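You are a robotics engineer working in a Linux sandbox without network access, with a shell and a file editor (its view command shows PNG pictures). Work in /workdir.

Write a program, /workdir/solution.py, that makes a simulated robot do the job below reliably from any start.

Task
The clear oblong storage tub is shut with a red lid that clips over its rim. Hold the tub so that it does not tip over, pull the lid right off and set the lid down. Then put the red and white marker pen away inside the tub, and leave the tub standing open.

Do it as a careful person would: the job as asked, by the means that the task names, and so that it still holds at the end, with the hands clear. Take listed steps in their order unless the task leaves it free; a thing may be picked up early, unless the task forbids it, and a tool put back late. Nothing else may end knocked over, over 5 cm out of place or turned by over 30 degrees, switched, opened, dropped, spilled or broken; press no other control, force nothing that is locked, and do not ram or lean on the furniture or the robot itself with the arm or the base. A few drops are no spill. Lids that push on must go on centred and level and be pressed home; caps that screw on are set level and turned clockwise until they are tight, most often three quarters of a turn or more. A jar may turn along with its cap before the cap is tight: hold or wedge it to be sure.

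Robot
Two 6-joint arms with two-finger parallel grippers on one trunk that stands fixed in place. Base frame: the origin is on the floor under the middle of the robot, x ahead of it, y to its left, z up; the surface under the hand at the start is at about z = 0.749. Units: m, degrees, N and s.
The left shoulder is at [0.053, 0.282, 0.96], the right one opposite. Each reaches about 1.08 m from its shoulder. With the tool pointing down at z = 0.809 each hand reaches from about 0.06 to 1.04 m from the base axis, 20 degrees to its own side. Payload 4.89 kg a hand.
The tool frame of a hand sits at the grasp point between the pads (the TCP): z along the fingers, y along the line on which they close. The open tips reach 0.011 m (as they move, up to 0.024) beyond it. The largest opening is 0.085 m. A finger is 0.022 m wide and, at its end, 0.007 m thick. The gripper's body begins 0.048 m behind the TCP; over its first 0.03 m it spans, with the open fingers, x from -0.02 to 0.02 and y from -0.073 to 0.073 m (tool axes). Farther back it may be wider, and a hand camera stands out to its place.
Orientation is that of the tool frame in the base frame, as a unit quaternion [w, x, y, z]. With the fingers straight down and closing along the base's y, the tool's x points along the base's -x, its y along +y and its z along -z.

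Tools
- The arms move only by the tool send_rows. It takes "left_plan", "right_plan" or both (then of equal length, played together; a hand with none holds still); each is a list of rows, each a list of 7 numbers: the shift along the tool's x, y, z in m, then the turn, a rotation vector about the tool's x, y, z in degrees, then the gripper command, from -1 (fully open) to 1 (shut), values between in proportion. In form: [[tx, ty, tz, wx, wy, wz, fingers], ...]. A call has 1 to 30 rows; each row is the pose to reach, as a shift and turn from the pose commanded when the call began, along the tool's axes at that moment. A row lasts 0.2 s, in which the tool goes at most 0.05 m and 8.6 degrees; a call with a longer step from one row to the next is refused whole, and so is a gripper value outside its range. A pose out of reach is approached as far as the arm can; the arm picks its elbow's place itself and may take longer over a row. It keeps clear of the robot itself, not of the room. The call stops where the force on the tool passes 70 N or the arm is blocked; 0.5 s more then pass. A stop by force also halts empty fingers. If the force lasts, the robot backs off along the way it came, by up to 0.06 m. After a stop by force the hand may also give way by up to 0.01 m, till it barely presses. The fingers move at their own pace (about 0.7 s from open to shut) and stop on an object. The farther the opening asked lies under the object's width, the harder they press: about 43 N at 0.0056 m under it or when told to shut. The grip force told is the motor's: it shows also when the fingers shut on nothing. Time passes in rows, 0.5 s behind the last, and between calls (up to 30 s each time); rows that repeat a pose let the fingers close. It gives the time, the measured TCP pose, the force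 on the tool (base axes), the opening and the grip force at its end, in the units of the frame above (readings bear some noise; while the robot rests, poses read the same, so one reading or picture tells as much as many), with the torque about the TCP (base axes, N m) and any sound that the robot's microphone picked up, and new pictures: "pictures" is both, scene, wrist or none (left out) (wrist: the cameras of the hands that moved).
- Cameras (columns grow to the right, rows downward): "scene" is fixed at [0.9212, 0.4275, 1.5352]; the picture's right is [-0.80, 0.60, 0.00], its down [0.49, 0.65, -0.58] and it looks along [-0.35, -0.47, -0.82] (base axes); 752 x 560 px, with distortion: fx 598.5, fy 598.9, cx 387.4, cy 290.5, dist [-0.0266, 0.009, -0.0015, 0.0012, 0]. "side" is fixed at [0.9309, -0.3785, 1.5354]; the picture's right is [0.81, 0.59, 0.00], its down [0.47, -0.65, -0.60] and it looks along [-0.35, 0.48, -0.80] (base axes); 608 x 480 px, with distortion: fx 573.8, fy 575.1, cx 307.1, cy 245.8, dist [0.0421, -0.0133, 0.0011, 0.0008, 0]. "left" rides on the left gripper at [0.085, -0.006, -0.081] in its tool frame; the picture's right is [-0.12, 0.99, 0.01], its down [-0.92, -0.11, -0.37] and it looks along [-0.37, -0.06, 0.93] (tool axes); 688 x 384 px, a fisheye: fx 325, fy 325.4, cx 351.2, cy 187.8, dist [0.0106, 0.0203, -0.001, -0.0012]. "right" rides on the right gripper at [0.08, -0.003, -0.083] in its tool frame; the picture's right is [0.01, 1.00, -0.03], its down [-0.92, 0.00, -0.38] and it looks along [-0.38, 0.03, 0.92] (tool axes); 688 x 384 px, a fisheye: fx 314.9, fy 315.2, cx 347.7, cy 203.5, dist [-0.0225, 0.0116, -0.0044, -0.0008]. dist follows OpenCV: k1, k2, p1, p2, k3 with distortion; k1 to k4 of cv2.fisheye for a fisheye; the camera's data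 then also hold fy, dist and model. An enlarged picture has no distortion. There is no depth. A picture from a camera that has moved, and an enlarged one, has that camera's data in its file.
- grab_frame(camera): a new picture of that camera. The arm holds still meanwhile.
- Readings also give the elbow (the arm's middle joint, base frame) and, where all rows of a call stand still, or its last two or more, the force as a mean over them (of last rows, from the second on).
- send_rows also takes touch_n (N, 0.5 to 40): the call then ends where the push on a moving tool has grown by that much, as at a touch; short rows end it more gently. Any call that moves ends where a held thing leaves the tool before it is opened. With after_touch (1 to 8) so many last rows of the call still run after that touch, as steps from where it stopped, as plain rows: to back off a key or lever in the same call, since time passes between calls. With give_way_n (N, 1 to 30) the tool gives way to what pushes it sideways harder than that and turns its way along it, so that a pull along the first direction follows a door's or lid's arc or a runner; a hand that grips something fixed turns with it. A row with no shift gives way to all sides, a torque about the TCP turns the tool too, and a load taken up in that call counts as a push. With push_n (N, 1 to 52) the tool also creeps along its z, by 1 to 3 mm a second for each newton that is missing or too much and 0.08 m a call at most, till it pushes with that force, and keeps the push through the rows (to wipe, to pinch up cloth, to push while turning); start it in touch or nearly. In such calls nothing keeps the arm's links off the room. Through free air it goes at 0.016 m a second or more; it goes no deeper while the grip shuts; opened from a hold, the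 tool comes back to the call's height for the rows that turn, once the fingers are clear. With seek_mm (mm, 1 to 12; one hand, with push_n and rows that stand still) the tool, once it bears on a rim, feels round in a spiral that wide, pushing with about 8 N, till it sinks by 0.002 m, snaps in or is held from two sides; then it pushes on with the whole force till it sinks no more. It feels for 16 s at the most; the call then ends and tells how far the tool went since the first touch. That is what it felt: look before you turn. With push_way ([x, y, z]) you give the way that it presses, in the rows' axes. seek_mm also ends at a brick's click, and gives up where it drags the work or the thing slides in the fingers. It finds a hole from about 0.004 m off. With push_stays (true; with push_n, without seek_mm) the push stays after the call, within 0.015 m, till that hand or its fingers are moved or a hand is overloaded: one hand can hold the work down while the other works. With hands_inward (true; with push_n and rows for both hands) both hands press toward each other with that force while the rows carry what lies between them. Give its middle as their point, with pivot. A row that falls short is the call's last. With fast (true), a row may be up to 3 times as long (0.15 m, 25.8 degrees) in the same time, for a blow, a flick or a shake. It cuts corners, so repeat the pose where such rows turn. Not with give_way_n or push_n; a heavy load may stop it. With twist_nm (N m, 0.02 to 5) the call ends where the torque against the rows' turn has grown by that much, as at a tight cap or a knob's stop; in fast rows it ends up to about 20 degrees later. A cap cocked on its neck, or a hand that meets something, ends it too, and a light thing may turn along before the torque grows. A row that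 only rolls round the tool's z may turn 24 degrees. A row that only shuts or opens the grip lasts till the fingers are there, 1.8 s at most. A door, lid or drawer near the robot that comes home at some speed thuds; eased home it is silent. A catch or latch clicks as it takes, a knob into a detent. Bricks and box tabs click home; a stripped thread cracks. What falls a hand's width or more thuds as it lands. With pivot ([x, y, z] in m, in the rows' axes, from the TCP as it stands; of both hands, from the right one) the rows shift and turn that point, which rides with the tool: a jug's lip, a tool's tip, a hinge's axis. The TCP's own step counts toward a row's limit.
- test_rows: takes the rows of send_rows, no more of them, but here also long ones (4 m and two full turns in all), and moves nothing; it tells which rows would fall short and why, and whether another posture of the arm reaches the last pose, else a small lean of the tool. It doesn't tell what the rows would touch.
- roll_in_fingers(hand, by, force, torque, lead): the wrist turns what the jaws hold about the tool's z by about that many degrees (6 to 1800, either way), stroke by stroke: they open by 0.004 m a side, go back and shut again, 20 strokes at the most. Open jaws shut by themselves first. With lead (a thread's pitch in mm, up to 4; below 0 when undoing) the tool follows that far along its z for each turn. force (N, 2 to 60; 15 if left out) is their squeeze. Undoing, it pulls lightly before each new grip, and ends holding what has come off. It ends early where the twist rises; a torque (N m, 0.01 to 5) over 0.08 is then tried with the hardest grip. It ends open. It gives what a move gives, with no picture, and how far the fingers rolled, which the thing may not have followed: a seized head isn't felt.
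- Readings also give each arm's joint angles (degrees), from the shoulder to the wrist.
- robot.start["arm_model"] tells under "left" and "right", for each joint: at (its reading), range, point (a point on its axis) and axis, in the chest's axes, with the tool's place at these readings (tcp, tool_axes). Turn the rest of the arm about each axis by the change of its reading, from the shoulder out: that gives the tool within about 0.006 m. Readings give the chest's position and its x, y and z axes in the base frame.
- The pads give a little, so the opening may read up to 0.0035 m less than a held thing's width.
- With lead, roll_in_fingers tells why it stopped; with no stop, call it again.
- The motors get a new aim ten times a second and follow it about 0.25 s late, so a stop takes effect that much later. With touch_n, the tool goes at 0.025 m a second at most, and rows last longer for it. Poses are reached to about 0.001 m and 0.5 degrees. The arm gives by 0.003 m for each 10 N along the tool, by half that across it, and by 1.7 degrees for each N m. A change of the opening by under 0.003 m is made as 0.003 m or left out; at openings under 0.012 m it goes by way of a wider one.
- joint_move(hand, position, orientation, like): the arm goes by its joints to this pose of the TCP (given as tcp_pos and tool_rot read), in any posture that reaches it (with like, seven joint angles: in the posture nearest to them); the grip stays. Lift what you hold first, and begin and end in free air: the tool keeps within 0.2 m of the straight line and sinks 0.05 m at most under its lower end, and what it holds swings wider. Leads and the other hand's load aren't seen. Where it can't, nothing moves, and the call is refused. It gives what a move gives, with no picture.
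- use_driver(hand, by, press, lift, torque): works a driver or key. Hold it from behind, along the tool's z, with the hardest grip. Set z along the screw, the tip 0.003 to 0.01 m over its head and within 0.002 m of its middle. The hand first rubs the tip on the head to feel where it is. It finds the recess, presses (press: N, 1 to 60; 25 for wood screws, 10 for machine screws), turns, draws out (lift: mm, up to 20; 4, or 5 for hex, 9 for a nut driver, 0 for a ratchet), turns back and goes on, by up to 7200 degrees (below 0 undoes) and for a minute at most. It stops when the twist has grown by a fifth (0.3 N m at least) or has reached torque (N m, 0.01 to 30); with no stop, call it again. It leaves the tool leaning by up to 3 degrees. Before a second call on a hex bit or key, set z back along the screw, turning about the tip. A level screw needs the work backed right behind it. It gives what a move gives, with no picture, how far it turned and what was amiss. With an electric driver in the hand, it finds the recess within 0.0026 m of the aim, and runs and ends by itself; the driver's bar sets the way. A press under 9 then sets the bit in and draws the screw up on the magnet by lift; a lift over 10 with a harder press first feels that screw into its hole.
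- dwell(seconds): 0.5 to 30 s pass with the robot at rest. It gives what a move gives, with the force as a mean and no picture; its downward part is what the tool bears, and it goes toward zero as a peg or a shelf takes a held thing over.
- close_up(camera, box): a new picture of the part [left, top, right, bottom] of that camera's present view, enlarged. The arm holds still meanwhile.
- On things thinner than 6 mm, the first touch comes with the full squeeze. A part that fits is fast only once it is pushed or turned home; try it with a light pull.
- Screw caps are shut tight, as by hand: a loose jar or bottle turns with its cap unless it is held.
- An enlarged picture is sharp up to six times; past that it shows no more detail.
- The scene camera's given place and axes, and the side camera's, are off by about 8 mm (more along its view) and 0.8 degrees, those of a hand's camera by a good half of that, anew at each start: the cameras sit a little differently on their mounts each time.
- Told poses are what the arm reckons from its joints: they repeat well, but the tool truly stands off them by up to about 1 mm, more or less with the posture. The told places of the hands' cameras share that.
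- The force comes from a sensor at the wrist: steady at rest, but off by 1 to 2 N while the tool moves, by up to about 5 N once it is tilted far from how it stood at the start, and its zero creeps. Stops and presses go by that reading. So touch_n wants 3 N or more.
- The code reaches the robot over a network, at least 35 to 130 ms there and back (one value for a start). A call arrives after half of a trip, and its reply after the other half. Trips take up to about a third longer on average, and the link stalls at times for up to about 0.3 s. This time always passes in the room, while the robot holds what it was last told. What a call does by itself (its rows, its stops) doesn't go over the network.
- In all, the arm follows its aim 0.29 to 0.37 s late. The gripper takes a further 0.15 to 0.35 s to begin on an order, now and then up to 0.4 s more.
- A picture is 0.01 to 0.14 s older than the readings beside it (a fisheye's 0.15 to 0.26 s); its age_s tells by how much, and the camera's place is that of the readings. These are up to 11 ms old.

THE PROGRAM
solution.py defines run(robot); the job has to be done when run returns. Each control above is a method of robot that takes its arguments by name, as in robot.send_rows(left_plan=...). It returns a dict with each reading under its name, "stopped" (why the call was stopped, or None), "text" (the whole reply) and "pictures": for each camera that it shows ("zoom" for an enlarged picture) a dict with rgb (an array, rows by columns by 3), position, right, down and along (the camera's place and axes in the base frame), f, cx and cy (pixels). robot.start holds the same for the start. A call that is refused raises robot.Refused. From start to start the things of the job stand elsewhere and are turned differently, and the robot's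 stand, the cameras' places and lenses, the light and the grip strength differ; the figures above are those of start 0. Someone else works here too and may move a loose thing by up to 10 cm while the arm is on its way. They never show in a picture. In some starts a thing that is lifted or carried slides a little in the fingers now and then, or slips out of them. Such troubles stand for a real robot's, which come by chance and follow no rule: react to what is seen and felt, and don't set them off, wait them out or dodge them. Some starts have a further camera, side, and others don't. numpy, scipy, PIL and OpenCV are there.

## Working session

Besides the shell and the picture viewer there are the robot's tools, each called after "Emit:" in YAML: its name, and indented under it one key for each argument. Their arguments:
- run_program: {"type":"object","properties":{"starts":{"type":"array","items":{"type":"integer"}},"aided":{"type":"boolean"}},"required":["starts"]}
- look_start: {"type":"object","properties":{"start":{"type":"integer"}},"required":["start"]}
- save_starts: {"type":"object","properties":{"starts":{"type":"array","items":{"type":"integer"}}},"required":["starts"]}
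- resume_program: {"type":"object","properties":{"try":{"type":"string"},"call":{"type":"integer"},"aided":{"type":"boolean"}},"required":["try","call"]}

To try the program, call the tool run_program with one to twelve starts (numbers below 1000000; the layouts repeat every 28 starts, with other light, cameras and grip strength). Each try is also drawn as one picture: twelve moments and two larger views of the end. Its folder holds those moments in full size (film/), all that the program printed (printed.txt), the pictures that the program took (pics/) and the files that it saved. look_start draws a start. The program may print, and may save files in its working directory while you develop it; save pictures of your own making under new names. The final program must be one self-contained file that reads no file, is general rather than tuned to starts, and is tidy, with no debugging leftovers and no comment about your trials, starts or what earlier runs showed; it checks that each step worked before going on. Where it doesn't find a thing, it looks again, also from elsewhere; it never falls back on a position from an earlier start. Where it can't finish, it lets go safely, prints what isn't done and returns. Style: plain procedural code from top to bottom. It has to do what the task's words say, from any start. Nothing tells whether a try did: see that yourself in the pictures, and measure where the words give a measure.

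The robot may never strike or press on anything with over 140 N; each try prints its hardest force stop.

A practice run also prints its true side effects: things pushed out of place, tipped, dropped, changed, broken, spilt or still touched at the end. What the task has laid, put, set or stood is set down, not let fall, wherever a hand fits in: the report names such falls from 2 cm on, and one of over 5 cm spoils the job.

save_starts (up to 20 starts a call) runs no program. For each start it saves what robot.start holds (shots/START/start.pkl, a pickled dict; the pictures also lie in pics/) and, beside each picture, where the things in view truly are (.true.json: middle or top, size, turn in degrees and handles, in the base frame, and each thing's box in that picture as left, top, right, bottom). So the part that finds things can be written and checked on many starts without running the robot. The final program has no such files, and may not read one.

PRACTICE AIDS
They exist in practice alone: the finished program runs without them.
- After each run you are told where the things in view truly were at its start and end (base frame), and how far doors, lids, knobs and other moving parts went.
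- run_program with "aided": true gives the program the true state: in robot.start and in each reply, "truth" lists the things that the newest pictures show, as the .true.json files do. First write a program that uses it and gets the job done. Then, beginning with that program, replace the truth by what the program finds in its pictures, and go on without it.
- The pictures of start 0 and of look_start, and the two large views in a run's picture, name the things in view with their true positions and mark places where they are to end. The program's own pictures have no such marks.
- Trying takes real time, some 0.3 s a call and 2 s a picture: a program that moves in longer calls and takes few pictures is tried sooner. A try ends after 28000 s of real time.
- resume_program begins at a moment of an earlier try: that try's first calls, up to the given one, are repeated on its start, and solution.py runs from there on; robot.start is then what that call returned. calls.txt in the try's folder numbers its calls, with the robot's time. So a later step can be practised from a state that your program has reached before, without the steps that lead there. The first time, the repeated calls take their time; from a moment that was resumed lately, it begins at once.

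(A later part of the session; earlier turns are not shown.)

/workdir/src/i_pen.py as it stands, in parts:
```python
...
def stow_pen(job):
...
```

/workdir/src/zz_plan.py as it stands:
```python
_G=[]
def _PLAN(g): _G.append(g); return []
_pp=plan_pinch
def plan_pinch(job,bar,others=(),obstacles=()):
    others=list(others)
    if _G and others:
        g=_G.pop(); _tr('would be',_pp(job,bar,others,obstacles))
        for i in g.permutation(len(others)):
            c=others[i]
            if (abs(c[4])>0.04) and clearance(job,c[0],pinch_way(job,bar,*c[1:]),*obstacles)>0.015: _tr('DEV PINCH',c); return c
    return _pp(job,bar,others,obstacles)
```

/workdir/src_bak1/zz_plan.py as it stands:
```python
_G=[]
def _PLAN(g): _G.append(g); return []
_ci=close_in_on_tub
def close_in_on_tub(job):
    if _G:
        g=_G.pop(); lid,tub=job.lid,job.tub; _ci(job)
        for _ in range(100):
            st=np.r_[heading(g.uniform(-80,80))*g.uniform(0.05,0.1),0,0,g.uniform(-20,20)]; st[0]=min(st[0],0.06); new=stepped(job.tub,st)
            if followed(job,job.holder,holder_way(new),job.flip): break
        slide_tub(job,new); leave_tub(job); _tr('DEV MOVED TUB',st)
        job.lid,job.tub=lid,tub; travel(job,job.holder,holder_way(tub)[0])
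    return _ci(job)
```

Emit:
run_program:
  starts: [37,41,59,60,61,66]
  aided: true

```text
start 37: the program ran to its end; ended at 196 s after 101 calls; force stops 0; side effects: none; picture: runs/023_start37/film.png
truly, at the start (base frame, m): trimmings tub middle [0.572, 0.601, 0.771], turned -3.0 degrees; marker pen middle [0.584, 0.317, 0.75], turned -7.0 degrees; hand vacuum power button middle [0.729, -0.086, 0.893], slid to -0.0 (shut 0.0, open 0.002); small spray bottle trigger middle [0.73, 0.269, 0.921], turned to -0.0 degrees (shut 0.0, open 20.0); lid middle [0.572, 0.601, 0.8], turned -3.0 degrees; hand vacuum middle [0.709, -0.009, 0.817], turned -76.0 degrees; small spray bottle middle [0.755, 0.252, 0.853], turned -33.0 degrees
truly, at the end (base frame, m): trimmings tub middle [0.573, 0.601, 0.771], turned -3.0 degrees; marker pen middle [0.574, 0.603, 0.755], turned 177.0 degrees; small spray bottle trigger middle [0.73, 0.269, 0.921], turned to -0.0 degrees (shut 0.0, open 20.0)
truly, parts that move: hand vacuum power button slides from 0 (shut) to 2 (open) mm: -0 at the start, -0 to -0 on the way, -0 at the end; small spray bottle trigger turns from 0 (shut) to 20 (open) degrees: -0 at the start, -0 to -0 on the way, -0 at the end; top pedestal drawer slides from 0 (shut) to 455 (open) mm: 0 at the start, 0 to 0 on the way, 0 at the end
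The lid lies on the table, and the pen is inside the open tub.

start 41: the program ran to its end; ended at 197 s after 105 calls; force stops 0; side effects: none; picture: runs/023_start41/film.png
truly, at the start (base frame, m): trimmings tub middle [0.856, 0.107, 0.779], turned -45.0 degrees; marker pen middle [0.71, -0.228, 0.758], turned 72.0 degrees; small spray bottle trigger middle [0.787, -0.295, 0.929], turned to -0.0 degrees (shut 0.0, open 20.0); small spray bottle middle [0.812, -0.312, 0.862], turned -35.0 degrees; box lid middle [0.942, -0.207, 0.844], turned -107.0 degrees; hand vacuum power button middle [0.576, -0.585, 0.901], slid to -0.0 (shut 0.0, open 0.002); kitchen scale tare button middle [0.797, -0.497, 0.768], slid to -0.0 (shut 0.0, open 0.002); hand vacuum middle [0.609, -0.511, 0.825], turned -114.0 degrees; gift box middle [0.942, -0.207, 0.797], turned -107.0 degrees; ink pad lid middle [0.715, -0.582, 0.765], turned to -0.0 degrees (shut 0.0, open 178.0); ink pad middle [0.717, -0.583, 0.756], turned -125.0 degrees; kitchen scale middle [0.899, -0.503, 0.758], turned -126.0 degrees; sequin dish middle [0.996, -0.37, 0.772], turned -169.0 degrees; gold sequin jar cap middle [1.023, -0.103, 0.822], turned -128.0 degrees; lid middle [0.856, 0.107, 0.809], turned -45.0 degrees; white pom-pom middle [1.052, -0.289, 0.762], turned -134.0 degrees
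truly, at the end (base frame, m): trimmings tub middle [0.856, 0.107, 0.78], turned -45.0 degrees; marker pen middle [0.858, 0.107, 0.762], turned 135.0 degrees; hand vacuum power button middle [0.576, -0.585, 0.901], slid to -0.0 (shut 0.0, open 0.002); hand vacuum middle [0.609, -0.511, 0.825], turned -114.0 degrees; lid middle [0.591, -0.22, 0.763], turned -104.0 degrees; small spray bottle trigger middle [0.787, -0.295, 0.929], turned to -0.0 degrees (shut 0.0, open 20.0)
truly, parts that move: small spray bottle trigger turns from 0 (shut) to 20 (open) degrees: -0 at the start, -0 to -0 on the way, -0 at the end; hand vacuum power button slides from 0 (shut) to 2 (open) mm: -0 at the start, -0 to -0 on the way, -0 at the end; kitchen scale tare button slides from 0 (shut) to 2 (open) mm: -0 at the start, -0 to -0 on the way, -0 at the end; ink pad lid turns from 0 (shut) to 178 (open) degrees: -0 at the start, -0 to -0 on the way, -0 at the end; top pedestal drawer slides from 0 (shut) to 455 (open) mm: 0 at the start, 0 to 0 on the way, 0 at the end
The lid lies on the table, and the pen is inside the open tub.

start 59: the program ran to its end; ended at 236 s after 125 calls; force stops 0; side effects: none; picture: runs/023_start59/film.png
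truly, at the start (base frame, m): trimmings tub middle [0.817, 0.216, 0.787], turned -47.0 degrees; marker pen middle [0.529, -0.155, 0.766], turned -80.0 degrees; small spray bottle trigger middle [0.805, -0.169, 0.937], turned to -0.0 degrees (shut 0.0, open 20.0); hand vacuum power button middle [0.55, -0.4, 0.909], slid to -0.0 (shut 0.0, open 0.002); small spray bottle middle [0.82, -0.196, 0.869], turned -62.0 degrees; hand vacuum middle [0.62, -0.36, 0.833], turned -150.0 degrees; box lid middle [0.867, -0.059, 0.851], turned -140.0 degrees; lid middle [0.817, 0.216, 0.816], turned -47.0 degrees; gift box middle [0.867, -0.059, 0.804], turned -140.0 degrees
truly, at the end (base frame, m): trimmings tub middle [0.817, 0.216, 0.787], turned -47.0 degrees; marker pen middle [0.819, 0.215, 0.771], turned 134.0 degrees; hand vacuum power button middle [0.55, -0.4, 0.909], slid to -0.0 (shut 0.0, open 0.002); hand vacuum middle [0.62, -0.36, 0.833], turned -150.0 degrees
truly, parts that move: small spray bottle trigger turns from 0 (shut) to 20 (open) degrees: -0 at the start, -0 to -0 on the way, -0 at the end; hand vacuum power button slides from 0 (shut) to 2 (open) mm: -0 at the start, -0 to -0 on the way, -0 at the end; kitchen scale tare button slides from 0 (shut) to 2 (open) mm: -0 at the start, -0 to -0 on the way, -0 at the end; ink pad lid turns from 0 (shut) to 178 (open) degrees: -0 at the start, -0 to -0 on the way, -0 at the end; top pedestal drawer slides from 0 (shut) to 455 (open) mm: 0 at the start, 0 to 0 on the way, 0 at the end
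The lid lies on the table, and the pen is inside the open tub.

start 60: the program ran to its end; ended at 204 s after 103 calls; force stops 0; side effects: none; picture: runs/023_start60/film.png
truly, at the start (base frame, m): trimmings tub middle [0.873, 0.081, 0.779], turned -50.0 degrees; marker pen middle [0.754, -0.098, 0.758], turned 5.0 degrees; small spray bottle trigger middle [0.721, -0.29, 0.929], turned to -0.0 degrees (shut 0.0, open 20.0); small spray bottle middle [0.742, -0.312, 0.861], turned -46.0 degrees; box lid middle [0.881, -0.229, 0.842], turned -118.0 degrees; hand vacuum power button middle [0.512, -0.552, 0.901], slid to -0.0 (shut 0.0, open 0.002); gift box middle [0.881, -0.229, 0.796], turned -118.0 degrees; hand vacuum middle [0.582, -0.513, 0.825], turned -151.0 degrees; lid middle [0.873, 0.081, 0.808], turned -50.0 degrees; kitchen scale tare button middle [0.769, -0.506, 0.768], slid to -0.0 (shut 0.0, open 0.002); gold sequin jar cap middle [0.973, -0.13, 0.822], turned -104.0 degrees
truly, at the end (base frame, m): trimmings tub middle [0.872, 0.081, 0.779], turned -51.0 degrees; marker pen middle [0.875, 0.082, 0.762], turned 129.0 degrees; hand vacuum power button middle [0.512, -0.552, 0.901], slid to -0.0 (shut 0.0, open 0.002); hand vacuum middle [0.582, -0.513, 0.825], turned -151.0 degrees; small spray bottle trigger middle [0.721, -0.29, 0.929], turned to -0.0 degrees (shut 0.0, open 20.0)
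truly, parts that move: small spray bottle trigger turns from 0 (shut) to 20 (open) degrees: -0 at the start, -0 to -0 on the way, -0 at the end; hand vacuum power button slides from 0 (shut) to 2 (open) mm: -0 at the start, -0 to -0 on the way, -0 at the end; kitchen scale tare button slides from 0 (shut) to 2 (open) mm: -0 at the start, -0 to -0 on the way, -0 at the end; top pedestal drawer slides from 0 (shut) to 455 (open) mm: 0 at the start, 0 to 0 on the way, 0 at the end
The lid lies on the table, and the pen is inside the open tub.

start 61: the program ran to its end; ended at 220 s after 109 calls; force stops 0; side effects: none; picture: runs/023_start61/film.png
truly, at the start (base frame, m): trimmings tub middle [0.851, 0.104, 0.776], turned -55.0 degrees; marker pen middle [0.639, -0.099, 0.755], turned -84.0 degrees; small spray bottle trigger middle [0.779, -0.252, 0.926], turned to -0.0 degrees (shut 0.0, open 20.0); small spray bottle middle [0.777, -0.282, 0.858], turned -92.0 degrees; box lid middle [0.879, -0.185, 0.839], turned -127.0 degrees; gift box middle [0.879, -0.185, 0.792], turned -127.0 degrees; lid middle [0.851, 0.104, 0.805], turned -55.0 degrees; gold sequin jar cap middle [0.989, -0.117, 0.819], turned -90.0 degrees; hand vacuum power button middle [0.542, -0.55, 0.898], slid to -0.0 (shut 0.0, open 0.002); kitchen scale tare button middle [0.78, -0.473, 0.765], slid to -0.0 (shut 0.0, open 0.002); hand vacuum middle [0.598, -0.493, 0.822], turned -134.0 degrees; gold sequin jar middle [0.989, -0.117, 0.784], turned -90.0 degrees
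truly, at the end (base frame, m): trimmings tub middle [0.851, 0.102, 0.776], turned -55.0 degrees; marker pen middle [0.852, 0.102, 0.759], turned 125.0 degrees; hand vacuum power button middle [0.542, -0.55, 0.898], slid to -0.0 (shut 0.0, open 0.002); hand vacuum middle [0.598, -0.493, 0.822], turned -134.0 degrees; lid middle [0.555, -0.28, 0.759], turned -119.0 degrees
truly, parts that move: small spray bottle trigger turns from 0 (shut) to 20 (open) degrees: -0 at the start, -0 to -0 on the way, -0 at the end; hand vacuum power button slides from 0 (shut) to 2 (open) mm: -0 at the start, -0 to -0 on the way, -0 at the end; kitchen scale tare button slides from 0 (shut) to 2 (open) mm: -0 at the start, -0 to -0 on the way, -0 at the end; ink pad lid turns from 0 (shut) to 178 (open) degrees: -0 at the start, -0 to -0 on the way, -0 at the end
The lid lies on the table, and the pen is inside the open tub.

start 66: the program ran to its end; ended at 212 s after 109 calls; force stops 0; side effects: none; picture: runs/023_start66/film.png
truly, at the start (base frame, m): trimmings tub middle [0.868, 0.0, 0.786], turned -50.0 degrees; marker pen middle [0.663, -0.193, 0.765], turned 20.0 degrees; small spray bottle trigger middle [0.729, -0.354, 0.936], turned to -0.0 degrees (shut 0.0, open 20.0); small spray bottle middle [0.757, -0.366, 0.868], turned -22.0 degrees; hand vacuum power button middle [0.487, -0.6, 0.908], slid to -0.0 (shut 0.0, open 0.002); lid middle [0.868, 0.0, 0.815], turned -50.0 degrees; box lid middle [0.856, -0.269, 0.854], turned -142.0 degrees; hand vacuum middle [0.559, -0.564, 0.831], turned -153.0 degrees; gift box middle [0.856, -0.269, 0.805], turned -142.0 degrees
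truly, at the end (base frame, m): trimmings tub middle [0.868, 0.0, 0.786], turned -49.0 degrees; marker pen middle [0.87, 0.0, 0.769], turned 132.0 degrees; hand vacuum power button middle [0.487, -0.6, 0.908], slid to -0.0 (shut 0.0, open 0.002); hand vacuum middle [0.559, -0.564, 0.831], turned -153.0 degrees; small spray bottle trigger middle [0.729, -0.354, 0.936], turned to -0.0 degrees (shut 0.0, open 20.0); lid middle [0.599, -0.364, 0.769], turned -125.0 degrees
truly, parts that move: small spray bottle trigger turns from 0 (shut) to 20 (open) degrees: -0 at the start, -0 to -0 on the way, -0 at the end; hand vacuum power button slides from 0 (shut) to 2 (open) mm: -0 at the start, -0 to -0 on the way, -0 at the end; kitchen scale tare button slides from 0 (shut) to 2 (open) mm: -0 at the start, -0 to -0 on the way, -0 at the end; ink pad lid turns from 0 (shut) to 178 (open) degrees: -0 at the start, -0 to -0 on the way, -0 at the end
The lid lies on the table, and the pen is inside the open tub.
```

```bash
cd /workdir; for n in 37 41 59 60 61 66; do echo == $n; grep "would be\|DEV PINCH\|CHOICE\|fit pen 1\|LOCATED\|STOP\|pinch_pen/set_jaws\|heard\|settle" runs/023_start$n/trace.txt | sed 's/stow_pen\///; s/advance_pen\///; s/ F \[[^]]*\]//; s/STOP stopped in row \([0-9]*\) ([a-z]* hand): the force on the tool changed.*/TOUCH \1/; s/tilt.* z \[.*//' | cut -c1-140; grep -A1 "withdraw_opener/take_view" runs/023_start$n/trace.txt | tail -1 | cut -c1-120; done
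```

```text
== 37
     CHOICE reach the lid with the other hand [0.06, 0.0, -20.0] room 0.020 0.1s
32 pull_lid_off/move r t 63.7 [0.548, 0.5047, 0.868] w 0.0203  ['heard: pop']
     CHOICE set the lid down [0.5, 0.12, 0.0] room 0.026 0.6s
39 set_lid_down/lay_lid/move r t 78.6 [0.5421, -0.0146, 0.7692] w 0.0203 TOUCH 18
     LOCATED pen [0.5848 0.3195 0.7491] yaw -7.0 pitch 0.3 
     CHOICE reach down to a loose thing ['left', 1.0, 0.0, 0.0, 0.0] room 0.027 0.0s
would be ('left', 1, 0, 0, 0)
DEV PINCH ('left', -1, 10, 8, -0.05)
     fit pen 1 [0.6208 0.3084 0.7492] yaw -1.7 pitch 0.0 share 0.00  | true [0.537, 0.275, 0.751] -16.0 
     LOCATED pen [0.5384 0.2773 0.7484] yaw -15.5 pitch 0.5 
     CHOICE reach down to a loose thing ['left', 1.0, 0.0, 0.0, 0.0] room 0.023 0.0s
     fit pen 1 [0.5373 0.2772 0.7492] yaw -15.4 pitch 0.0 share 0.89  | true [0.537, 0.275, 0.751] -16.0 
     fit pen 1 [0.5368 0.2777 0.7492] yaw -15.3 pitch 0.0 share 0.90  | true [0.537, 0.275, 0.751] -16.0 
82 pinch_pen/set_jaws l t 152.4 [0.5377, 0.2775, 0.7649] w 0.0164  
     CHOICE bring the pen to the tub [-1.0, 0.0] room 0.008 0.1s
87 put_pen_in/let_pen_go/move l t 174.6 [0.5743, 0.6031, 0.7786] w 0.0164 TOUCH 20
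     LOCATED pen [0.5732 0.6043 0.7531] yaw 177.7 pitch 0.2 
46 set_lid_down/withdraw_opener/rest/swing_to r t 91.2 [0.3892, -0.4197, 1.0998] F [0.1, 0.4, -0.1] w 0.0359  
== 41
     CHOICE reach the lid with the other hand [0.0, 0.0, -5.0] room 0.033 0.0s
32 pull_lid_off/move r t 59.5 [0.824, 0.0807, 0.8766] w 0.0203  ['heard: pop']
     CHOICE set the lid down [0.42, 0.11, -60.0] room 0.026 0.5s
37 set_lid_down/lay_lid/move r t 72.3 [0.5335, -0.2046, 0.7798] w 0.0203 TOUCH 18
     LOCATED pen [ 0.7079 -0.2278  0.7578] yaw 71.8 pitch 0.4 
     CHOICE reach down to a loose thing ['left', 1.0, 5.0, 0.0, 0.0] room 0.024 0.0s
would be ('left', 1, 5, 0, 0)
DEV PINCH ('left', 1, 0, -8, 0.05)
     fit pen 1 [ 0.7089 -0.2268  0.7582] yaw 71.9 pitch 0.0 share 0.96  | true [0.71, -0.228, 0.758] 72.0 
     fit pen 1 [ 0.7088 -0.226   0.7582] yaw 71.9 pitch 0.0 share 0.93  | true [0.71, -0.228, 0.758] 72.0 
65 pinch_pen/set_jaws l t 119.3 [0.7227, -0.1792, 0.7755] w 0.0203  
     CHOICE fetch the pen [0.12, 60.0] room 0.023 0.0s
     LOCATED pen [ 0.7935 -0.0005  0.7577] yaw 131.5 pitch 0.3 
     CHOICE reach down to a loose thing ['left', 1.0, 0.0, 0.0, 0.0] room 0.023 0.0s
     fit pen 1 [ 0.794  -0.0003  0.7582] yaw 132.0 pitch 0.0 share 0.95  | true [0.795, 0.001, 0.758] 132.0 
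     fit pen 1 [ 0.7938 -0.0003  0.7582] yaw 132.1 pitch 0.0 share 0.95  | true [0.795, 0.001, 0.758] 132.0 
87 pinch_pen/set_jaws l t 162.0 [0.7935, -0.0002, 0.7737] w 0.0165  
     CHOICE bring the pen to the tub [-1.0, 0.0] room 0.081 0.0s
91 put_pen_in/let_pen_go/move l t 175.8 [0.8568, 0.1069, 0.7876] w 0.0165 TOUCH 21
     LOCATED pen [0.857  0.1062 0.7623] yaw 134.8 pitch 0.2 
44 set_lid_down/withdraw_opener/rest/swing_to r t 86.0 [0.3893, -0.4196, 1.1] F [0.3, 1.4, -0.2] w 0.036  
== 59
     CHOICE reach the lid with the other hand [0.0, 0.0, 0.0] room 0.020 0.0s
31 pull_lid_off/move r t 59.3 [0.7868, 0.1886, 0.8855] w 0.0204  ['heard: pop']
     CHOICE set the lid down [0.2, 0.12, -60.0] room 0.024 1.1s
37 set_lid_down/lay_lid/move r t 70.8 [0.6632, 0.048, 0.7858] w 0.0204 TOUCH 19
     LOCATED pen [ 0.5309 -0.1555  0.7659] yaw -80.4 pitch 0.8 
     CHOICE reach down to a loose thing ['left', 1.0, 0.0, 0.0, 0.0] room 0.055 0.0s
would be ('left', 1, 0, 0, 0)
DEV PINCH ('right', -1, 20, 0, -0.05)
     fit pen 1 [ 0.5285 -0.1486  0.758 ] yaw -80.3 pitch 0.0 share 0.87  | true [0.529, -0.155, 0.766] -80.0 
     fit pen 1 [ 0.5285 -0.1497  0.7571] yaw -80.4 pitch 0.0 share 0.93  | true [0.529, -0.155, 0.766] -80.0 
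66 pinch_pen/set_jaws r t 122.8 [0.5187, -0.0925, 0.7842] w 0.0168  
     CHOICE fetch the pen [0.39, 30.0] room 0.034 0.5s
67 bring_pen_nearer/move r t 124.7 [0.5278, -0.1002, 0.8204] w 0.0 STOP stopped in row 5 (right hand): the held thing left the tool; the com
     LOCATED pen [ 0.5285 -0.1542  0.7657] yaw -81.0 pitch 0.5 
     CHOICE reach down to a loose thing ['left', 1.0, 0.0, 0.0, 0.0] room 0.055 0.0s
     fit pen 1 [ 0.5289 -0.1538  0.7663] yaw -80.6 pitch 0.0 share 0.90  | true [0.527, -0.154, 0.766] -81.0 
     fit pen 1 [ 0.5291 -0.1537  0.7663] yaw -80.6 pitch 0.0 share 0.97  | true [0.527, -0.154, 0.766] -81.0 
87 pinch_pen/set_jaws l t 160.4 [0.5284, -0.1541, 0.7821] w 0.0163  
     CHOICE bring the pen to the tub [-1.0, 0.0] room 0.041 0.1s
88 put_pen_in/move l t 166.8 [0.5642, -0.1079, 0.8177] w 0.0 STOP stopped in row 29 (left hand): the held thing left the tool; the commanded
     LOCATED pen [ 0.5444 -0.1358  0.7664] yaw 135.4 pitch 1.4 
     CHOICE reach down to a loose thing ['left', 1.0, 0.0, 0.0, 0.0] room 0.093 0.0s
     fit pen 1 [ 0.544  -0.1357  0.7663] yaw 135.4 pitch 0.0 share 0.96  | true [0.544, -0.135, 0.767] 135.0 
     fit pen 1 [ 0.5438 -0.1359  0.7663] yaw 135.4 pitch 0.0 share 0.94  | true [0.544, -0.135, 0.767] 135.0 
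106 pinch_pen/set_jaws l t 196.2 [0.5443, -0.1358, 0.7822] w 0.0163  
     CHOICE bring the pen to the tub [-1.0, 0.0] room 0.041 0.0s
111 put_pen_in/let_pen_go/move l t 215.3 [0.8191, 0.2146, 0.7962] w 0.0163 TOUCH 20
     LOCATED pen [0.8187 0.216  0.7706] yaw 133.6 pitch 0.3 
44 set_lid_down/withdraw_opener/rest/swing_to r t 85.0 [0.3896, -0.4198, 1.1003] F [-0.1, 0.7, -0.7] w 0.036  
== 60
     CHOICE reach the lid with the other hand [0.0, 0.0, -5.0] room 0.026 0.0s
32 pull_lid_off/move r t 62.1 [0.8393, 0.0573, 0.8774] w 0.0205  ['heard: pop']
     CHOICE set the lid down [0.38, 0.15, -60.0] room 0.024 1.1s
35 set_lid_down/lay_lid/move r t 74.0 [0.5865, -0.2101, 0.7784] w 0.0205 TOUCH 18
     LOCATED pen [ 0.7542 -0.0952  0.7583] yaw 4.4 pitch 1.3 
     CHOICE reach down to a loose thing ['left', -1.0, 0.0, 0.0, 0.0] room 0.026 0.0s
would be ('left', -1, 0, 0, 0)
DEV PINCH ('left', 1, 10, -15, -0.05)
     fit pen 1 [ 0.7539 -0.0959  0.758 ] yaw 4.4 pitch 0.0 share 0.88  | true [0.754, -0.098, 0.758] 5.0 
     fit pen 1 [ 0.7542 -0.0956  0.758 ] yaw 4.4 pitch 0.0 share 0.88  | true [0.754, -0.098, 0.758] 5.0 
63 pinch_pen/set_jaws l t 122.9 [0.7076, -0.0935, 0.7793] w 0.0167  
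     CHOICE fetch the pen [0.18, 0.0] room 0.036 0.1s
     LOCATED pen [ 0.7558 -0.0563  0.7586] yaw 4.0 pitch 1.0 
     CHOICE reach down to a loose thing ['left', 1.0, 0.0, 0.0, 0.0] room 0.042 0.0s
     fit pen 1 [ 0.7552 -0.057   0.758 ] yaw 4.1 pitch 0.0 share 0.81  | true [0.756, -0.059, 0.758] 4.0 
     fit pen 1 [ 0.755  -0.0569  0.758 ] yaw 4.4 pitch 0.0 share 0.85  | true [0.756, -0.059, 0.758] 4.0 
84 pinch_pen/set_jaws l t 162.8 [0.7552, -0.0574, 0.7735] w 0.0165  
     CHOICE bring the pen to the tub [-1.0, 0.0] room 0.045 0.0s
89 put_pen_in/let_pen_go/move l t 181.2 [0.8733, 0.0811, 0.7874] w 0.0165 TOUCH 19
     LOCATED pen [0.8742 0.0822 0.7616] yaw 129.0 pitch 0.4 
42 set_lid_down/withdraw_opener/rest/swing_to r t 88.0 [0.3902, -0.4204, 1.0998] F [-0.1, 0.0, 0.3] w 0.0359  
== 61
     CHOICE reach the lid with the other hand [0.0, 0.0, 0.0] room 0.044 0.0s
31 pull_lid_off/move r t 61.0 [0.816, 0.079, 0.8739] w 0.0205  ['heard: pop']
     CHOICE set the lid down [0.48, 0.14, -75.0] room 0.022 1.7s
38 set_lid_down/lay_lid/move r t 76.7 [0.5042, -0.2489, 0.777] w 0.0205 TOUCH 17
     LOCATED pen [ 0.6399 -0.0992  0.754 ] yaw -84.3 pitch 0.8 
     CHOICE reach down to a loose thing ['left', 1.0, 0.0, 0.0, 0.0] room 0.054 0.0s
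would be ('left', 1, 0, 0, 0)
DEV PINCH ('right', 1, 10, 15, 0.05)
     fit pen 1 [ 0.6431 -0.0956  0.7482] yaw -83.3 pitch 0.0 share 0.77  | true [0.639, -0.099, 0.755] -84.0 
     fit pen 1 [ 0.6428 -0.097   0.7495] yaw -83.8 pitch 0.0 share 0.82  | true [0.639, -0.099, 0.755] -84.0 
67 pinch_pen/set_jaws r t 128.1 [0.6438, -0.15, 0.7757] w 0.0183  
     CHOICE fetch the pen [0.18, -30.0] room 0.029 0.2s
     LOCATED pen [ 0.7333 -0.0369  0.7553] yaw -113.9 pitch 1.0 
     CHOICE reach down to a loose thing ['left', 1.0, 0.0, 0.0, 0.0] room 0.047 0.0s
     fit pen 1 [ 0.7338 -0.0371  0.7546] yaw -113.4 pitch 0.0 share 0.88  | true [0.733, -0.036, 0.755] -113.0 
     fit pen 1 [ 0.7336 -0.0374  0.7546] yaw -113.4 pitch 0.0 share 0.87  | true [0.733, -0.036, 0.755] -113.0 
90 pinch_pen/set_jaws l t 176.7 [0.734, -0.0372, 0.7701] w 0.0164  
     CHOICE bring the pen to the tub [-1.0, 0.0] room 0.049 0.0s
95 put_pen_in/let_pen_go/move l t 195.6 [0.851, 0.1013, 0.7839] w 0.0164 TOUCH 21
     LOCATED pen [0.8506 0.1007 0.7588] yaw 124.4 pitch 0.4 
45 set_lid_down/withdraw_opener/rest/swing_to r t 91.1 [0.3903, -0.4202, 1.1] F [0.5, 0.2, 0.2] w 0.036  
== 66
     CHOICE reach the lid with the other hand [0.0, 0.0, -10.0] room 0.023 0.0s
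34 pull_lid_off/move r t 64.7 [0.832, -0.0208, 0.8848] w 0.0203  ['heard: pop']
     CHOICE set the lid down [0.44, 0.19, -75.0] room 0.020 1.5s
41 set_lid_down/lay_lid/move r t 79.6 [0.5509, -0.3295, 0.7905] w 0.0203 TOUCH 16
     LOCATED pen [ 0.6621 -0.1918  0.7659] yaw 19.8 pitch 1.5 
     CHOICE reach down to a loose thing ['left', 1.0, 0.0, 0.0, 0.0] room 0.029 0.0s
would be ('left', 1, 0, 0, 0)
DEV PINCH ('left', 1, -10, -8, 0.05)
     fit pen 1 [ 0.6631 -0.1921  0.7654] yaw 20.1 pitch 0.0 share 0.90  | true [0.663, -0.193, 0.765] 20.0 
     fit pen 1 [ 0.6634 -0.1921  0.7654] yaw 20.2 pitch 0.0 share 0.90  | true [0.663, -0.193, 0.765] 20.0 
69 pinch_pen/set_jaws l t 129.9 [0.7058, -0.173, 0.7849] w 0.0203  
     CHOICE fetch the pen [0.18, 0.0] room 0.031 0.1s
     LOCATED pen [ 0.7383 -0.1263  0.765 ] yaw 19.6 pitch 1.3 
     CHOICE reach down to a loose thing ['left', 1.0, 0.0, 0.0, 0.0] room 0.025 0.0s
     fit pen 1 [ 0.7386 -0.1266  0.7654] yaw 19.9 pitch 0.0 share 0.93  | true [0.739, -0.128, 0.765] 20.0 
     fit pen 1 [ 0.7388 -0.1268  0.7654] yaw 19.9 pitch 0.0 share 0.92  | true [0.739, -0.128, 0.765] 20.0 
90 pinch_pen/set_jaws l t 170.9 [0.7387, -0.1265, 0.7807] w 0.0167  
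     CHOICE bring the pen to the tub [-1.0, 4.0] room 0.023 0.1s
95 put_pen_in/let_pen_go/move l t 189.7 [0.8675, 0.0015, 0.795] w 0.0163 TOUCH 20
     LOCATED pen [ 0.8691 -0.0008  0.7694] yaw 131.4 pitch 0.4 
48 set_lid_down/withdraw_opener/rest/swing_to r t 93.8 [0.3897, -0.4203, 1.1001] F [0.2, 1.0, -0.4] w 0.0359  
```

```bash
cd /workdir; sed -i 's/if (abs(c\[4\])>0.04) and/if c[2]<-35 and/' src/zz_plan.py; cat src/*.py > solution.py; grep -A2 "withdraw_opener/rest" runs/023*/trace.txt | grep sight | cut -c1-140
```

```text
runs/023_start37/trace.txt-     sight lid 0.58 [0.5459 0.0439 0.7462] yaw 175.1 pitch 0.0 | true [0.549, 0.043, 0.754] -6.0 tilt 3 z [0.741,
runs/023_start41/trace.txt-     sight lid 0.62 [ 0.591  -0.2211  0.7552] yaw 77.5 pitch 0.0 | true [0.591, -0.22, 0.763] -104.0 tilt 3 z [0.
runs/023_start59/trace.txt-     sight lid 0.58 [0.7097 0.0299 0.7633] yaw 81.3 pitch 0.0 | true [0.72, 0.037, 0.771] -101.0 tilt 3 z [0.757,
runs/023_start60/trace.txt-     sight lid 0.75 [ 0.6433 -0.2255  0.755 ] yaw 74.1 pitch 0.0 | true [0.643, -0.23, 0.763] -108.0 tilt 3 z [0.
runs/023_start61/trace.txt-     sight lid 0.96 [ 0.5519 -0.2825  0.7516] yaw 63.9 pitch 0.0 | true [0.555, -0.28, 0.759] -119.0 tilt 3 z [0.
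runs/023_start66/trace.txt-     sight lid 0.96 [ 0.5923 -0.3647  0.7624] yaw 58.0 pitch 0.0 | true [0.599, -0.364, 0.769] -125.0 tilt 3 z [0
```

Emit:
run_program:
  starts: [56,69,86,88]
  aided: true

```text
start 56: the program ran to its end; ended at 192 s after 97 calls; force stops 0; side effects: none; picture: runs/024_start56/film.png
truly, at the start (base frame, m): trimmings tub middle [0.837, 0.156, 0.779], turned -57.0 degrees; marker pen middle [0.714, -0.175, 0.758], turned 31.0 degrees; small spray bottle trigger middle [0.765, -0.249, 0.929], turned to -0.0 degrees (shut 0.0, open 20.0); lid middle [0.837, 0.156, 0.808], turned -57.0 degrees; small spray bottle middle [0.789, -0.268, 0.861], turned -39.0 degrees; box lid middle [0.877, -0.144, 0.838], turned -152.0 degrees; hand vacuum power button middle [0.529, -0.51, 0.901], slid to -0.0 (shut 0.0, open 0.002); hand vacuum middle [0.568, -0.439, 0.825], turned -119.0 degrees
truly, at the end (base frame, m): trimmings tub middle [0.837, 0.155, 0.779], turned -56.0 degrees; marker pen middle [0.839, 0.154, 0.763], turned 123.0 degrees; hand vacuum power button middle [0.529, -0.51, 0.901], slid to -0.0 (shut 0.0, open 0.002); hand vacuum middle [0.568, -0.439, 0.825], turned -119.0 degrees; small spray bottle trigger middle [0.765, -0.249, 0.929], turned to -0.0 degrees (shut 0.0, open 20.0)
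truly, parts that move: small spray bottle trigger turns from 0 (shut) to 20 (open) degrees: -0 at the start, -0 to -0 on the way, -0 at the end; hand vacuum power button slides from 0 (shut) to 2 (open) mm: -0 at the start, -0 to -0 on the way, -0 at the end; kitchen scale tare button slides from 0 (shut) to 2 (open) mm: -0 at the start, -0 to -0 on the way, -0 at the end; top pedestal drawer slides from 0 (shut) to 455 (open) mm: 0 at the start, 0 to 0 on the way, 0 at the end
The lid lies on the table, and the pen is inside the open tub.

start 69: the program ran to its end; ended at 210 s after 103 calls; force stops 0; side effects: none; picture: runs/024_start69/film.png
truly, at the start (base frame, m): trimmings tub middle [0.856, 0.107, 0.779], turned -45.0 degrees; marker pen middle [0.71, -0.228, 0.758], turned 72.0 degrees; small spray bottle trigger middle [0.787, -0.295, 0.929], turned to -0.0 degrees (shut 0.0, open 20.0); small spray bottle middle [0.812, -0.312, 0.862], turned -35.0 degrees; hand vacuum power button middle [0.576, -0.585, 0.901], slid to -0.0 (shut 0.0, open 0.002); box lid middle [0.942, -0.207, 0.844], turned -107.0 degrees
truly, at the end (base frame, m): trimmings tub middle [0.856, 0.107, 0.78], turned -45.0 degrees; marker pen middle [0.858, 0.106, 0.762], turned 135.0 degrees; hand vacuum power button middle [0.576, -0.585, 0.901], slid to -0.0 (shut 0.0, open 0.002); hand vacuum middle [0.609, -0.511, 0.825], turned -114.0 degrees; lid middle [0.597, -0.222, 0.763], turned -104.0 degrees; small spray bottle trigger middle [0.787, -0.295, 0.929], turned to -0.0 degrees (shut 0.0, open 20.0)
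truly, parts that move: small spray bottle trigger turns from 0 (shut) to 20 (open) degrees: -0 at the start, -0 to -0 on the way, -0 at the end; hand vacuum power button slides from 0 (shut) to 2 (open) mm: -0 at the start, -0 to -0 on the way, -0 at the end; kitchen scale tare button slides from 0 (shut) to 2 (open) mm: -0 at the start, -0 to -0 on the way, -0 at the end; ink pad lid turns from 0 (shut) to 178 (open) degrees: -0 at the start, -0 to -0 on the way, -0 at the end
The lid lies on the table, and the pen is inside the open tub.

start 86: the program ran to its end; ended at 232 s after 116 calls; force stops 0; side effects: none; picture: runs/024_start86/film.png
truly, at the start (base frame, m): trimmings tub middle [0.863, 0.267, 0.786], turned -57.0 degrees; marker pen middle [0.773, 0.077, 0.765], turned -112.0 degrees; small spray bottle trigger middle [0.819, -0.095, 0.936], turned to -0.0 degrees (shut 0.0, open 20.0); small spray bottle middle [0.84, -0.118, 0.868], turned -47.0 degrees; hand vacuum power button middle [0.635, -0.431, 0.908], slid to -0.0 (shut 0.0, open 0.002); hand vacuum middle [0.685, -0.369, 0.832], turned -129.0 degrees; kitchen scale tare button middle [0.842, -0.317, 0.775], slid to -0.0 (shut 0.0, open 0.002); box lid middle [0.953, -0.012, 0.852], turned -133.0 degrees
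truly, at the end (base frame, m): trimmings tub middle [0.862, 0.267, 0.786], turned -57.0 degrees; marker pen middle [0.861, 0.264, 0.769], turned 125.0 degrees; hand vacuum power button middle [0.635, -0.431, 0.908], slid to -0.0 (shut 0.0, open 0.002); hand vacuum middle [0.685, -0.369, 0.832], turned -129.0 degrees
truly, parts that move: small spray bottle trigger turns from 0 (shut) to 20 (open) degrees: -0 at the start, -0 to -0 on the way, -0 at the end; hand vacuum power button slides from 0 (shut) to 2 (open) mm: -0 at the start, -0 to -0 on the way, -0 at the end; kitchen scale tare button slides from 0 (shut) to 2 (open) mm: -0 at the start, -0 to -0 on the way, -0 at the end; top pedestal drawer slides from 0 (shut) to 455 (open) mm: 0 at the start, 0 to 0 on the way, 0 at the end
The lid lies on the table, and the pen is inside the open tub.

start 88: the program ran to its end; ended at 214 s after 109 calls; force stops 0; side effects: none; picture: runs/024_start88/film.png
truly, at the start (base frame, m): trimmings tub middle [0.873, 0.081, 0.779], turned -50.0 degrees; marker pen middle [0.754, -0.098, 0.758], turned 5.0 degrees; small spray bottle trigger middle [0.721, -0.29, 0.929], turned to -0.0 degrees (shut 0.0, open 20.0); small spray bottle middle [0.742, -0.312, 0.861], turned -46.0 degrees; hand vacuum power button middle [0.512, -0.552, 0.901], slid to -0.0 (shut 0.0, open 0.002); lid middle [0.873, 0.081, 0.808], turned -50.0 degrees
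truly, at the end (base frame, m): trimmings tub middle [0.873, 0.081, 0.779], turned -50.0 degrees; marker pen middle [0.873, 0.078, 0.762], turned -50.0 degrees; hand vacuum power button middle [0.512, -0.552, 0.901], slid to -0.0 (shut 0.0, open 0.002); hand vacuum middle [0.582, -0.513, 0.825], turned -151.0 degrees; small spray bottle trigger middle [0.721, -0.29, 0.929], turned to -0.0 degrees (shut 0.0, open 20.0); lid middle [0.621, -0.238, 0.763], turned -109.0 degrees
truly, parts that move: small spray bottle trigger turns from 0 (shut) to 20 (open) degrees: -0 at the start, -0 to -0 on the way, -0 at the end; hand vacuum power button slides from 0 (shut) to 2 (open) mm: -0 at the start, -0 to -0 on the way, -0 at the end; kitchen scale tare button slides from 0 (shut) to 2 (open) mm: -0 at the start, -0 to -0 on the way, -0 at the end; ink pad lid turns from 0 (shut) to 178 (open) degrees: -0 at the start, -0 to -0 on the way, -0 at the end
The lid lies on the table, and the pen is inside the open tub.
```

```bash
cd /workdir; cat > pen.sh <<'E'
r=$1; shift
for n in "$@"; do echo == $n; grep "DEV \|CHOICE reach down\|CHOICE fetch\|fit pen 1\|stow_pen.*STOP\|pinch_pen/set_jaws\|thud" runs/${r}_start$n/trace.txt | sed 's/stow_pen\///; s/advance_pen\///; s/ F \[[^]]*\]//; s/STOP stopped in row \([0-9]*\) ([a-z]* hand): the force on the tool changed.*/TOUCH \1/; s/tilt.* z \[.*//; s/reach down to a loose thing//' | cut -c1-130; done
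E
sh pen.sh 024 56 69 86 88
```

```text
== 56
     CHOICE  ['left', -1.0, 5.0, 10.0, 0.0] room 0.022 0.1s
     CHOICE  ['left', -1.0, 5.0, 10.0, 0.0] room 0.022 0.1s
     fit pen 1 [ 0.7665 -0.1441  0.7583] yaw 29.3 pitch 0.0 share 0.19  | true [0.726, -0.094, 0.759] 37.0 
     CHOICE  ['left', 1.0, -5.0, -5.0, 0.0] room 0.023 0.0s
     fit pen 1 [ 0.7256 -0.0931  0.7583] yaw 36.9 pitch 0.0 share 0.90  | true [0.726, -0.094, 0.759] 37.0 
     fit pen 1 [ 0.7259 -0.0929  0.7583] yaw 37.0 pitch 0.0 share 0.78  | true [0.726, -0.094, 0.759] 37.0 
78 pinch_pen/set_jaws l t 146.4 [0.7231, -0.0932, 0.7761] w 0.0167  
83 put_pen_in/let_pen_go/move l t 166.2 [0.8388, 0.1528, 0.7887] w 0.0167 TOUCH 21
== 69
     CHOICE  ['left', 1.0, 5.0, 0.0, 0.0] room 0.025 0.0s
DEV PINCH ('left', -1, -50, -8, 0)
     fit pen 1 [ 0.7092 -0.2277  0.7581] yaw 72.2 pitch 0.0 share 0.84  | true [0.71, -0.228, 0.758] 72.0 
     fit pen 1 [ 0.709  -0.2277  0.7581] yaw 72.2 pitch 0.0 share 0.94  | true [0.71, -0.228, 0.758] 72.0 
64 pinch_pen/set_jaws l t 126.5 [0.7177, -0.2096, 0.7753] w 0.0168  
     CHOICE fetch the pen [0.18, 30.0] room 0.022 0.2s
     CHOICE  ['left', 1.0, 0.0, 0.0, 0.0] room 0.073 0.0s
     fit pen 1 [ 0.7522 -0.0416  0.7581] yaw 102.1 pitch 0.0 share 0.92  | true [0.754, -0.042, 0.758] 102.0 
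     fit pen 1 [ 0.752  -0.0413  0.7581] yaw 102.1 pitch 0.0 share 0.97  | true [0.754, -0.042, 0.758] 102.0 
85 pinch_pen/set_jaws l t 170.6 [0.7519, -0.0417, 0.7732] w 0.0164  
89 put_pen_in/let_pen_go/move l t 186.0 [0.8565, 0.106, 0.7873] w 0.0164 TOUCH 20
== 86
     CHOICE  ['left', 1.0, 0.0, 0.0, 0.0] room 0.035 0.0s
DEV PINCH ('left', -1, -50, -8, 0)
     fit pen 1 [0.7753 0.0771 0.7655] yaw -111.8 pitch 0.0 share 0.83  | true [0.773, 0.077, 0.765] -112.0 
     fit pen 1 [0.7757 0.0765 0.7655] yaw -111.3 pitch 0.0 share 0.97  | true [0.773, 0.077, 0.765] -112.0 
61 pinch_pen/set_jaws l t 122.0 [0.766, 0.0596, 0.7829] w 0.0168  
     CHOICE fetch the pen [0.18, -60.0] room 0.021 0.2s
     CHOICE  ['left', 1.0, 0.0, 0.0, 0.0] room 0.067 0.0s
     fit pen 1 [0.8352 0.1356 0.7655] yaw -172.5 pitch 0.0 share 0.94  | true [0.836, 0.136, 0.765] -173.0 
     CHOICE  ['left', 1.0, 0.0, 0.0, 0.0] room 0.020 0.0s
     fit pen 1 [0.8364 0.1356 0.7655] yaw -172.3 pitch 0.0 share 0.97  | true [0.836, 0.136, 0.765] -173.0 
     fit pen 1 [0.8365 0.1357 0.7655] yaw -172.4 pitch 0.0 share 0.97  | true [0.836, 0.136, 0.765] -173.0 
97 pinch_pen/set_jaws l t 189.4 [0.8367, 0.1351, 0.7814] w 0.0165  
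102 put_pen_in/let_pen_go/move l t 206.2 [0.8627, 0.2665, 0.795] w 0.0165 TOUCH 20
== 88
     CHOICE  ['left', -1.0, 0.0, 0.0, 0.0] room 0.022 0.0s
DEV PINCH ('right', 1, -40, 8, -0.025)
     fit pen 1 [ 0.7503 -0.0943  0.7621] yaw 4.5 pitch 0.0 share 0.86  | true [0.754, -0.098, 0.758] 5.0 
     fit pen 1 [ 0.7505 -0.0942  0.7614] yaw 4.6 pitch 0.0 share 0.95  | true [0.754, -0.098, 0.758] 5.0 
68 pinch_pen/set_jaws r t 127.8 [0.71, -0.1007, 0.7767] w 0.0168  
     CHOICE fetch the pen [0.12, -60.0] room 0.020 0.0s
     CHOICE  ['left', -1.0, 0.0, 0.0, 0.0] room 0.024 0.0s
     fit pen 1 [ 0.8013 -0.0214  0.7579] yaw -56.6 pitch 0.0 share 0.78  | true [0.8, -0.023, 0.758] -56.0 
     fit pen 1 [ 0.8013 -0.0211  0.7579] yaw -56.4 pitch 0.0 share 0.98  | true [0.8, -0.023, 0.758] -56.0 
91 pinch_pen/set_jaws l t 175.1 [0.8014, -0.0213, 0.7735] w 0.0168  
95 put_pen_in/let_pen_go/move l t 189.4 [0.8752, 0.0789, 0.7874] w 0.0165 TOUCH 20
```

```bash
cd /workdir; grep -n -A22 "bring_pen_nearer/let_pen_go" runs/024_start86/trace.txt | tail -22 | cut -c1-170; grep LOCATED runs/024_start86/trace.txt | cut -c1-150
```

```text
84-65 stow_pen/advance_pen/rise_open/move l t 138.7 [0.7501, 0.1103, 0.9058] F [1.5, -0.5, -1.9] w 0.0237  
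85-66 stow_pen/advance_pen/rise_open/set_jaws l t 140.8 [0.7501, 0.1103, 0.9057] F [1.5, -0.7, -2.1] w 0.0849  
86-67 stow_pen/locate_tub/view_from_above/swing_to l t 143.9 [0.7705, 0.3585, 1.0393] F [0.0, -2.0, 0.2] w 0.0849  
87-69 stow_pen/locate_tub/view_from_above/take_view left
88-     sight tub 0.95 [0.8621 0.2673 0.7565] yaw 123.6 pitch 0.0 | true [0.862, 0.267, 0.786] -57.0 tilt 0 z [0.756, 0.817]
89-70 stow_pen/locate/locate/view_from_above/swing_to l t 147.5 [0.6286, 0.1186, 1.0388] F [0.6, -0.7, 0.4] w 0.0849  
90-72 stow_pen/locate/locate/view_from_above/take_view left
91-73 stow_pen/locate/locate/view_from_above/swing_to l t 151.7 [0.758, 0.2486, 1.0385] F [-0.6, -1.2, 0.2] w 0.0849  
92-75 stow_pen/locate/locate/view_from_above/take_view left
93-     fit pen 2 [0.7577 0.1202 0.7655] yaw -172.0 pitch 0.1 share 0.97  | true [0.758, 0.12, 0.765] -172.0 tilt 0 z [0.756, 0.774]
94-     fit pen 2 [0.7576 0.1202 0.7655] yaw -172.0 pitch 0.1 share 0.97  | true [0.758, 0.12, 0.765] -172.0 tilt 0 z [0.756, 0.774]
95-     fit pen 2 [0.7461 0.1216 0.7997] yaw -168.2 pitch -35.1 share 0.31  | true [0.758, 0.12, 0.765] -172.0 tilt 0 z [0.756, 0.774]
96-     fit pen 2 [0.7576 0.1202 0.7655] yaw -172.0 pitch 0.1 share 0.97  | true [0.758, 0.12, 0.765] -172.0 tilt 0 z [0.756, 0.774]
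97-     fit pen 2 [0.7576 0.1202 0.7655] yaw -172.0 pitch 0.1 share 0.97  | true [0.758, 0.12, 0.765] -172.0 tilt 0 z [0.756, 0.774]
98-     fit pen 2 [0.752  0.1461 0.8086] yaw -156.1 pitch -23.3 share 0.16  | true [0.758, 0.12, 0.765] -172.0 tilt 0 z [0.756, 0.774]
99-     LOCATED pen [0.7576 0.1202 0.7655] yaw -172.0 pitch 0.1 tilt 0 | true [0.758, 0.12, 0.765] -172.0 tilt 0 z [0.756, 0.774]
100-     CHOICE reach down to a loose thing ['left', 1.0, 0.0, 0.0, 0.0] room 0.067 0.0s
101-76 stow_pen/advance_pen/pinch_pen/hover_over/swing_to l t 156.7 [0.758, 0.1195, 0.8999] F [-0.1, -0.3, 0.7] w 0.0849  
102-78 stow_pen/advance_pen/pinch_pen/hover_over/travel/move l t 160.1 [0.7575, 0.12, 0.8109] F [0.6, -0.6, -0.6] w 0.036  
103-79 stow_pen/advance_pen/pinch_pen/pen_lies_still/take_view left
104-     close [0.8269 0.13   0.7655] yaw -172.0 pitch 0.0 | true [0.836, 0.136, 0.765] -173.0 tilt 0 z [0.756, 0.774]
105-     fit pen 1 [0.8352 0.1356 0.7655] yaw -172.5 pitch 0.0 share 0.94  | true [0.836, 0.136, 0.765] -173.0 tilt 0 z [0.756, 0.774]
     LOCATED pen [0.7736 0.0771 0.7662] yaw -112.4 pitch 1.0 tilt 1 | true [0.773, 0.077, 0.765] -112.0 tilt 0 z [0.756, 0.774]
     LOCATED pen [0.7576 0.1202 0.7655] yaw -172.0 pitch 0.1 tilt 0 | true [0.758, 0.12, 0.765] -172.0 tilt 0 z [0.756, 0.774]
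     LOCATED pen [0.8358 0.1357 0.7649] yaw -172.5 pitch 0.0 tilt 0 | true [0.836, 0.136, 0.765] -173.0 tilt 0 z [0.756, 0.774]
     LOCATED pen [0.8598 0.2634 0.7698] yaw 124.6 pitch 0.5 tilt 1 | true [0.861, 0.264, 0.769] 125.0 tilt 18 z [0.758, 0.781]
```

```bash
cd /workdir; cp src/zz_plan.py hook_pinch.py; cat > src/zz_plan.py <<'E'
def _PLAN(g): return [['lay_lid/move', int(g.integers(1,9))], ['put_pen_in/move', -int(g.integers(5,11))]]
E
cp src/zz_plan.py hook_drop.py; cat src/*.py > solution.py
```

```text
(no output)
```

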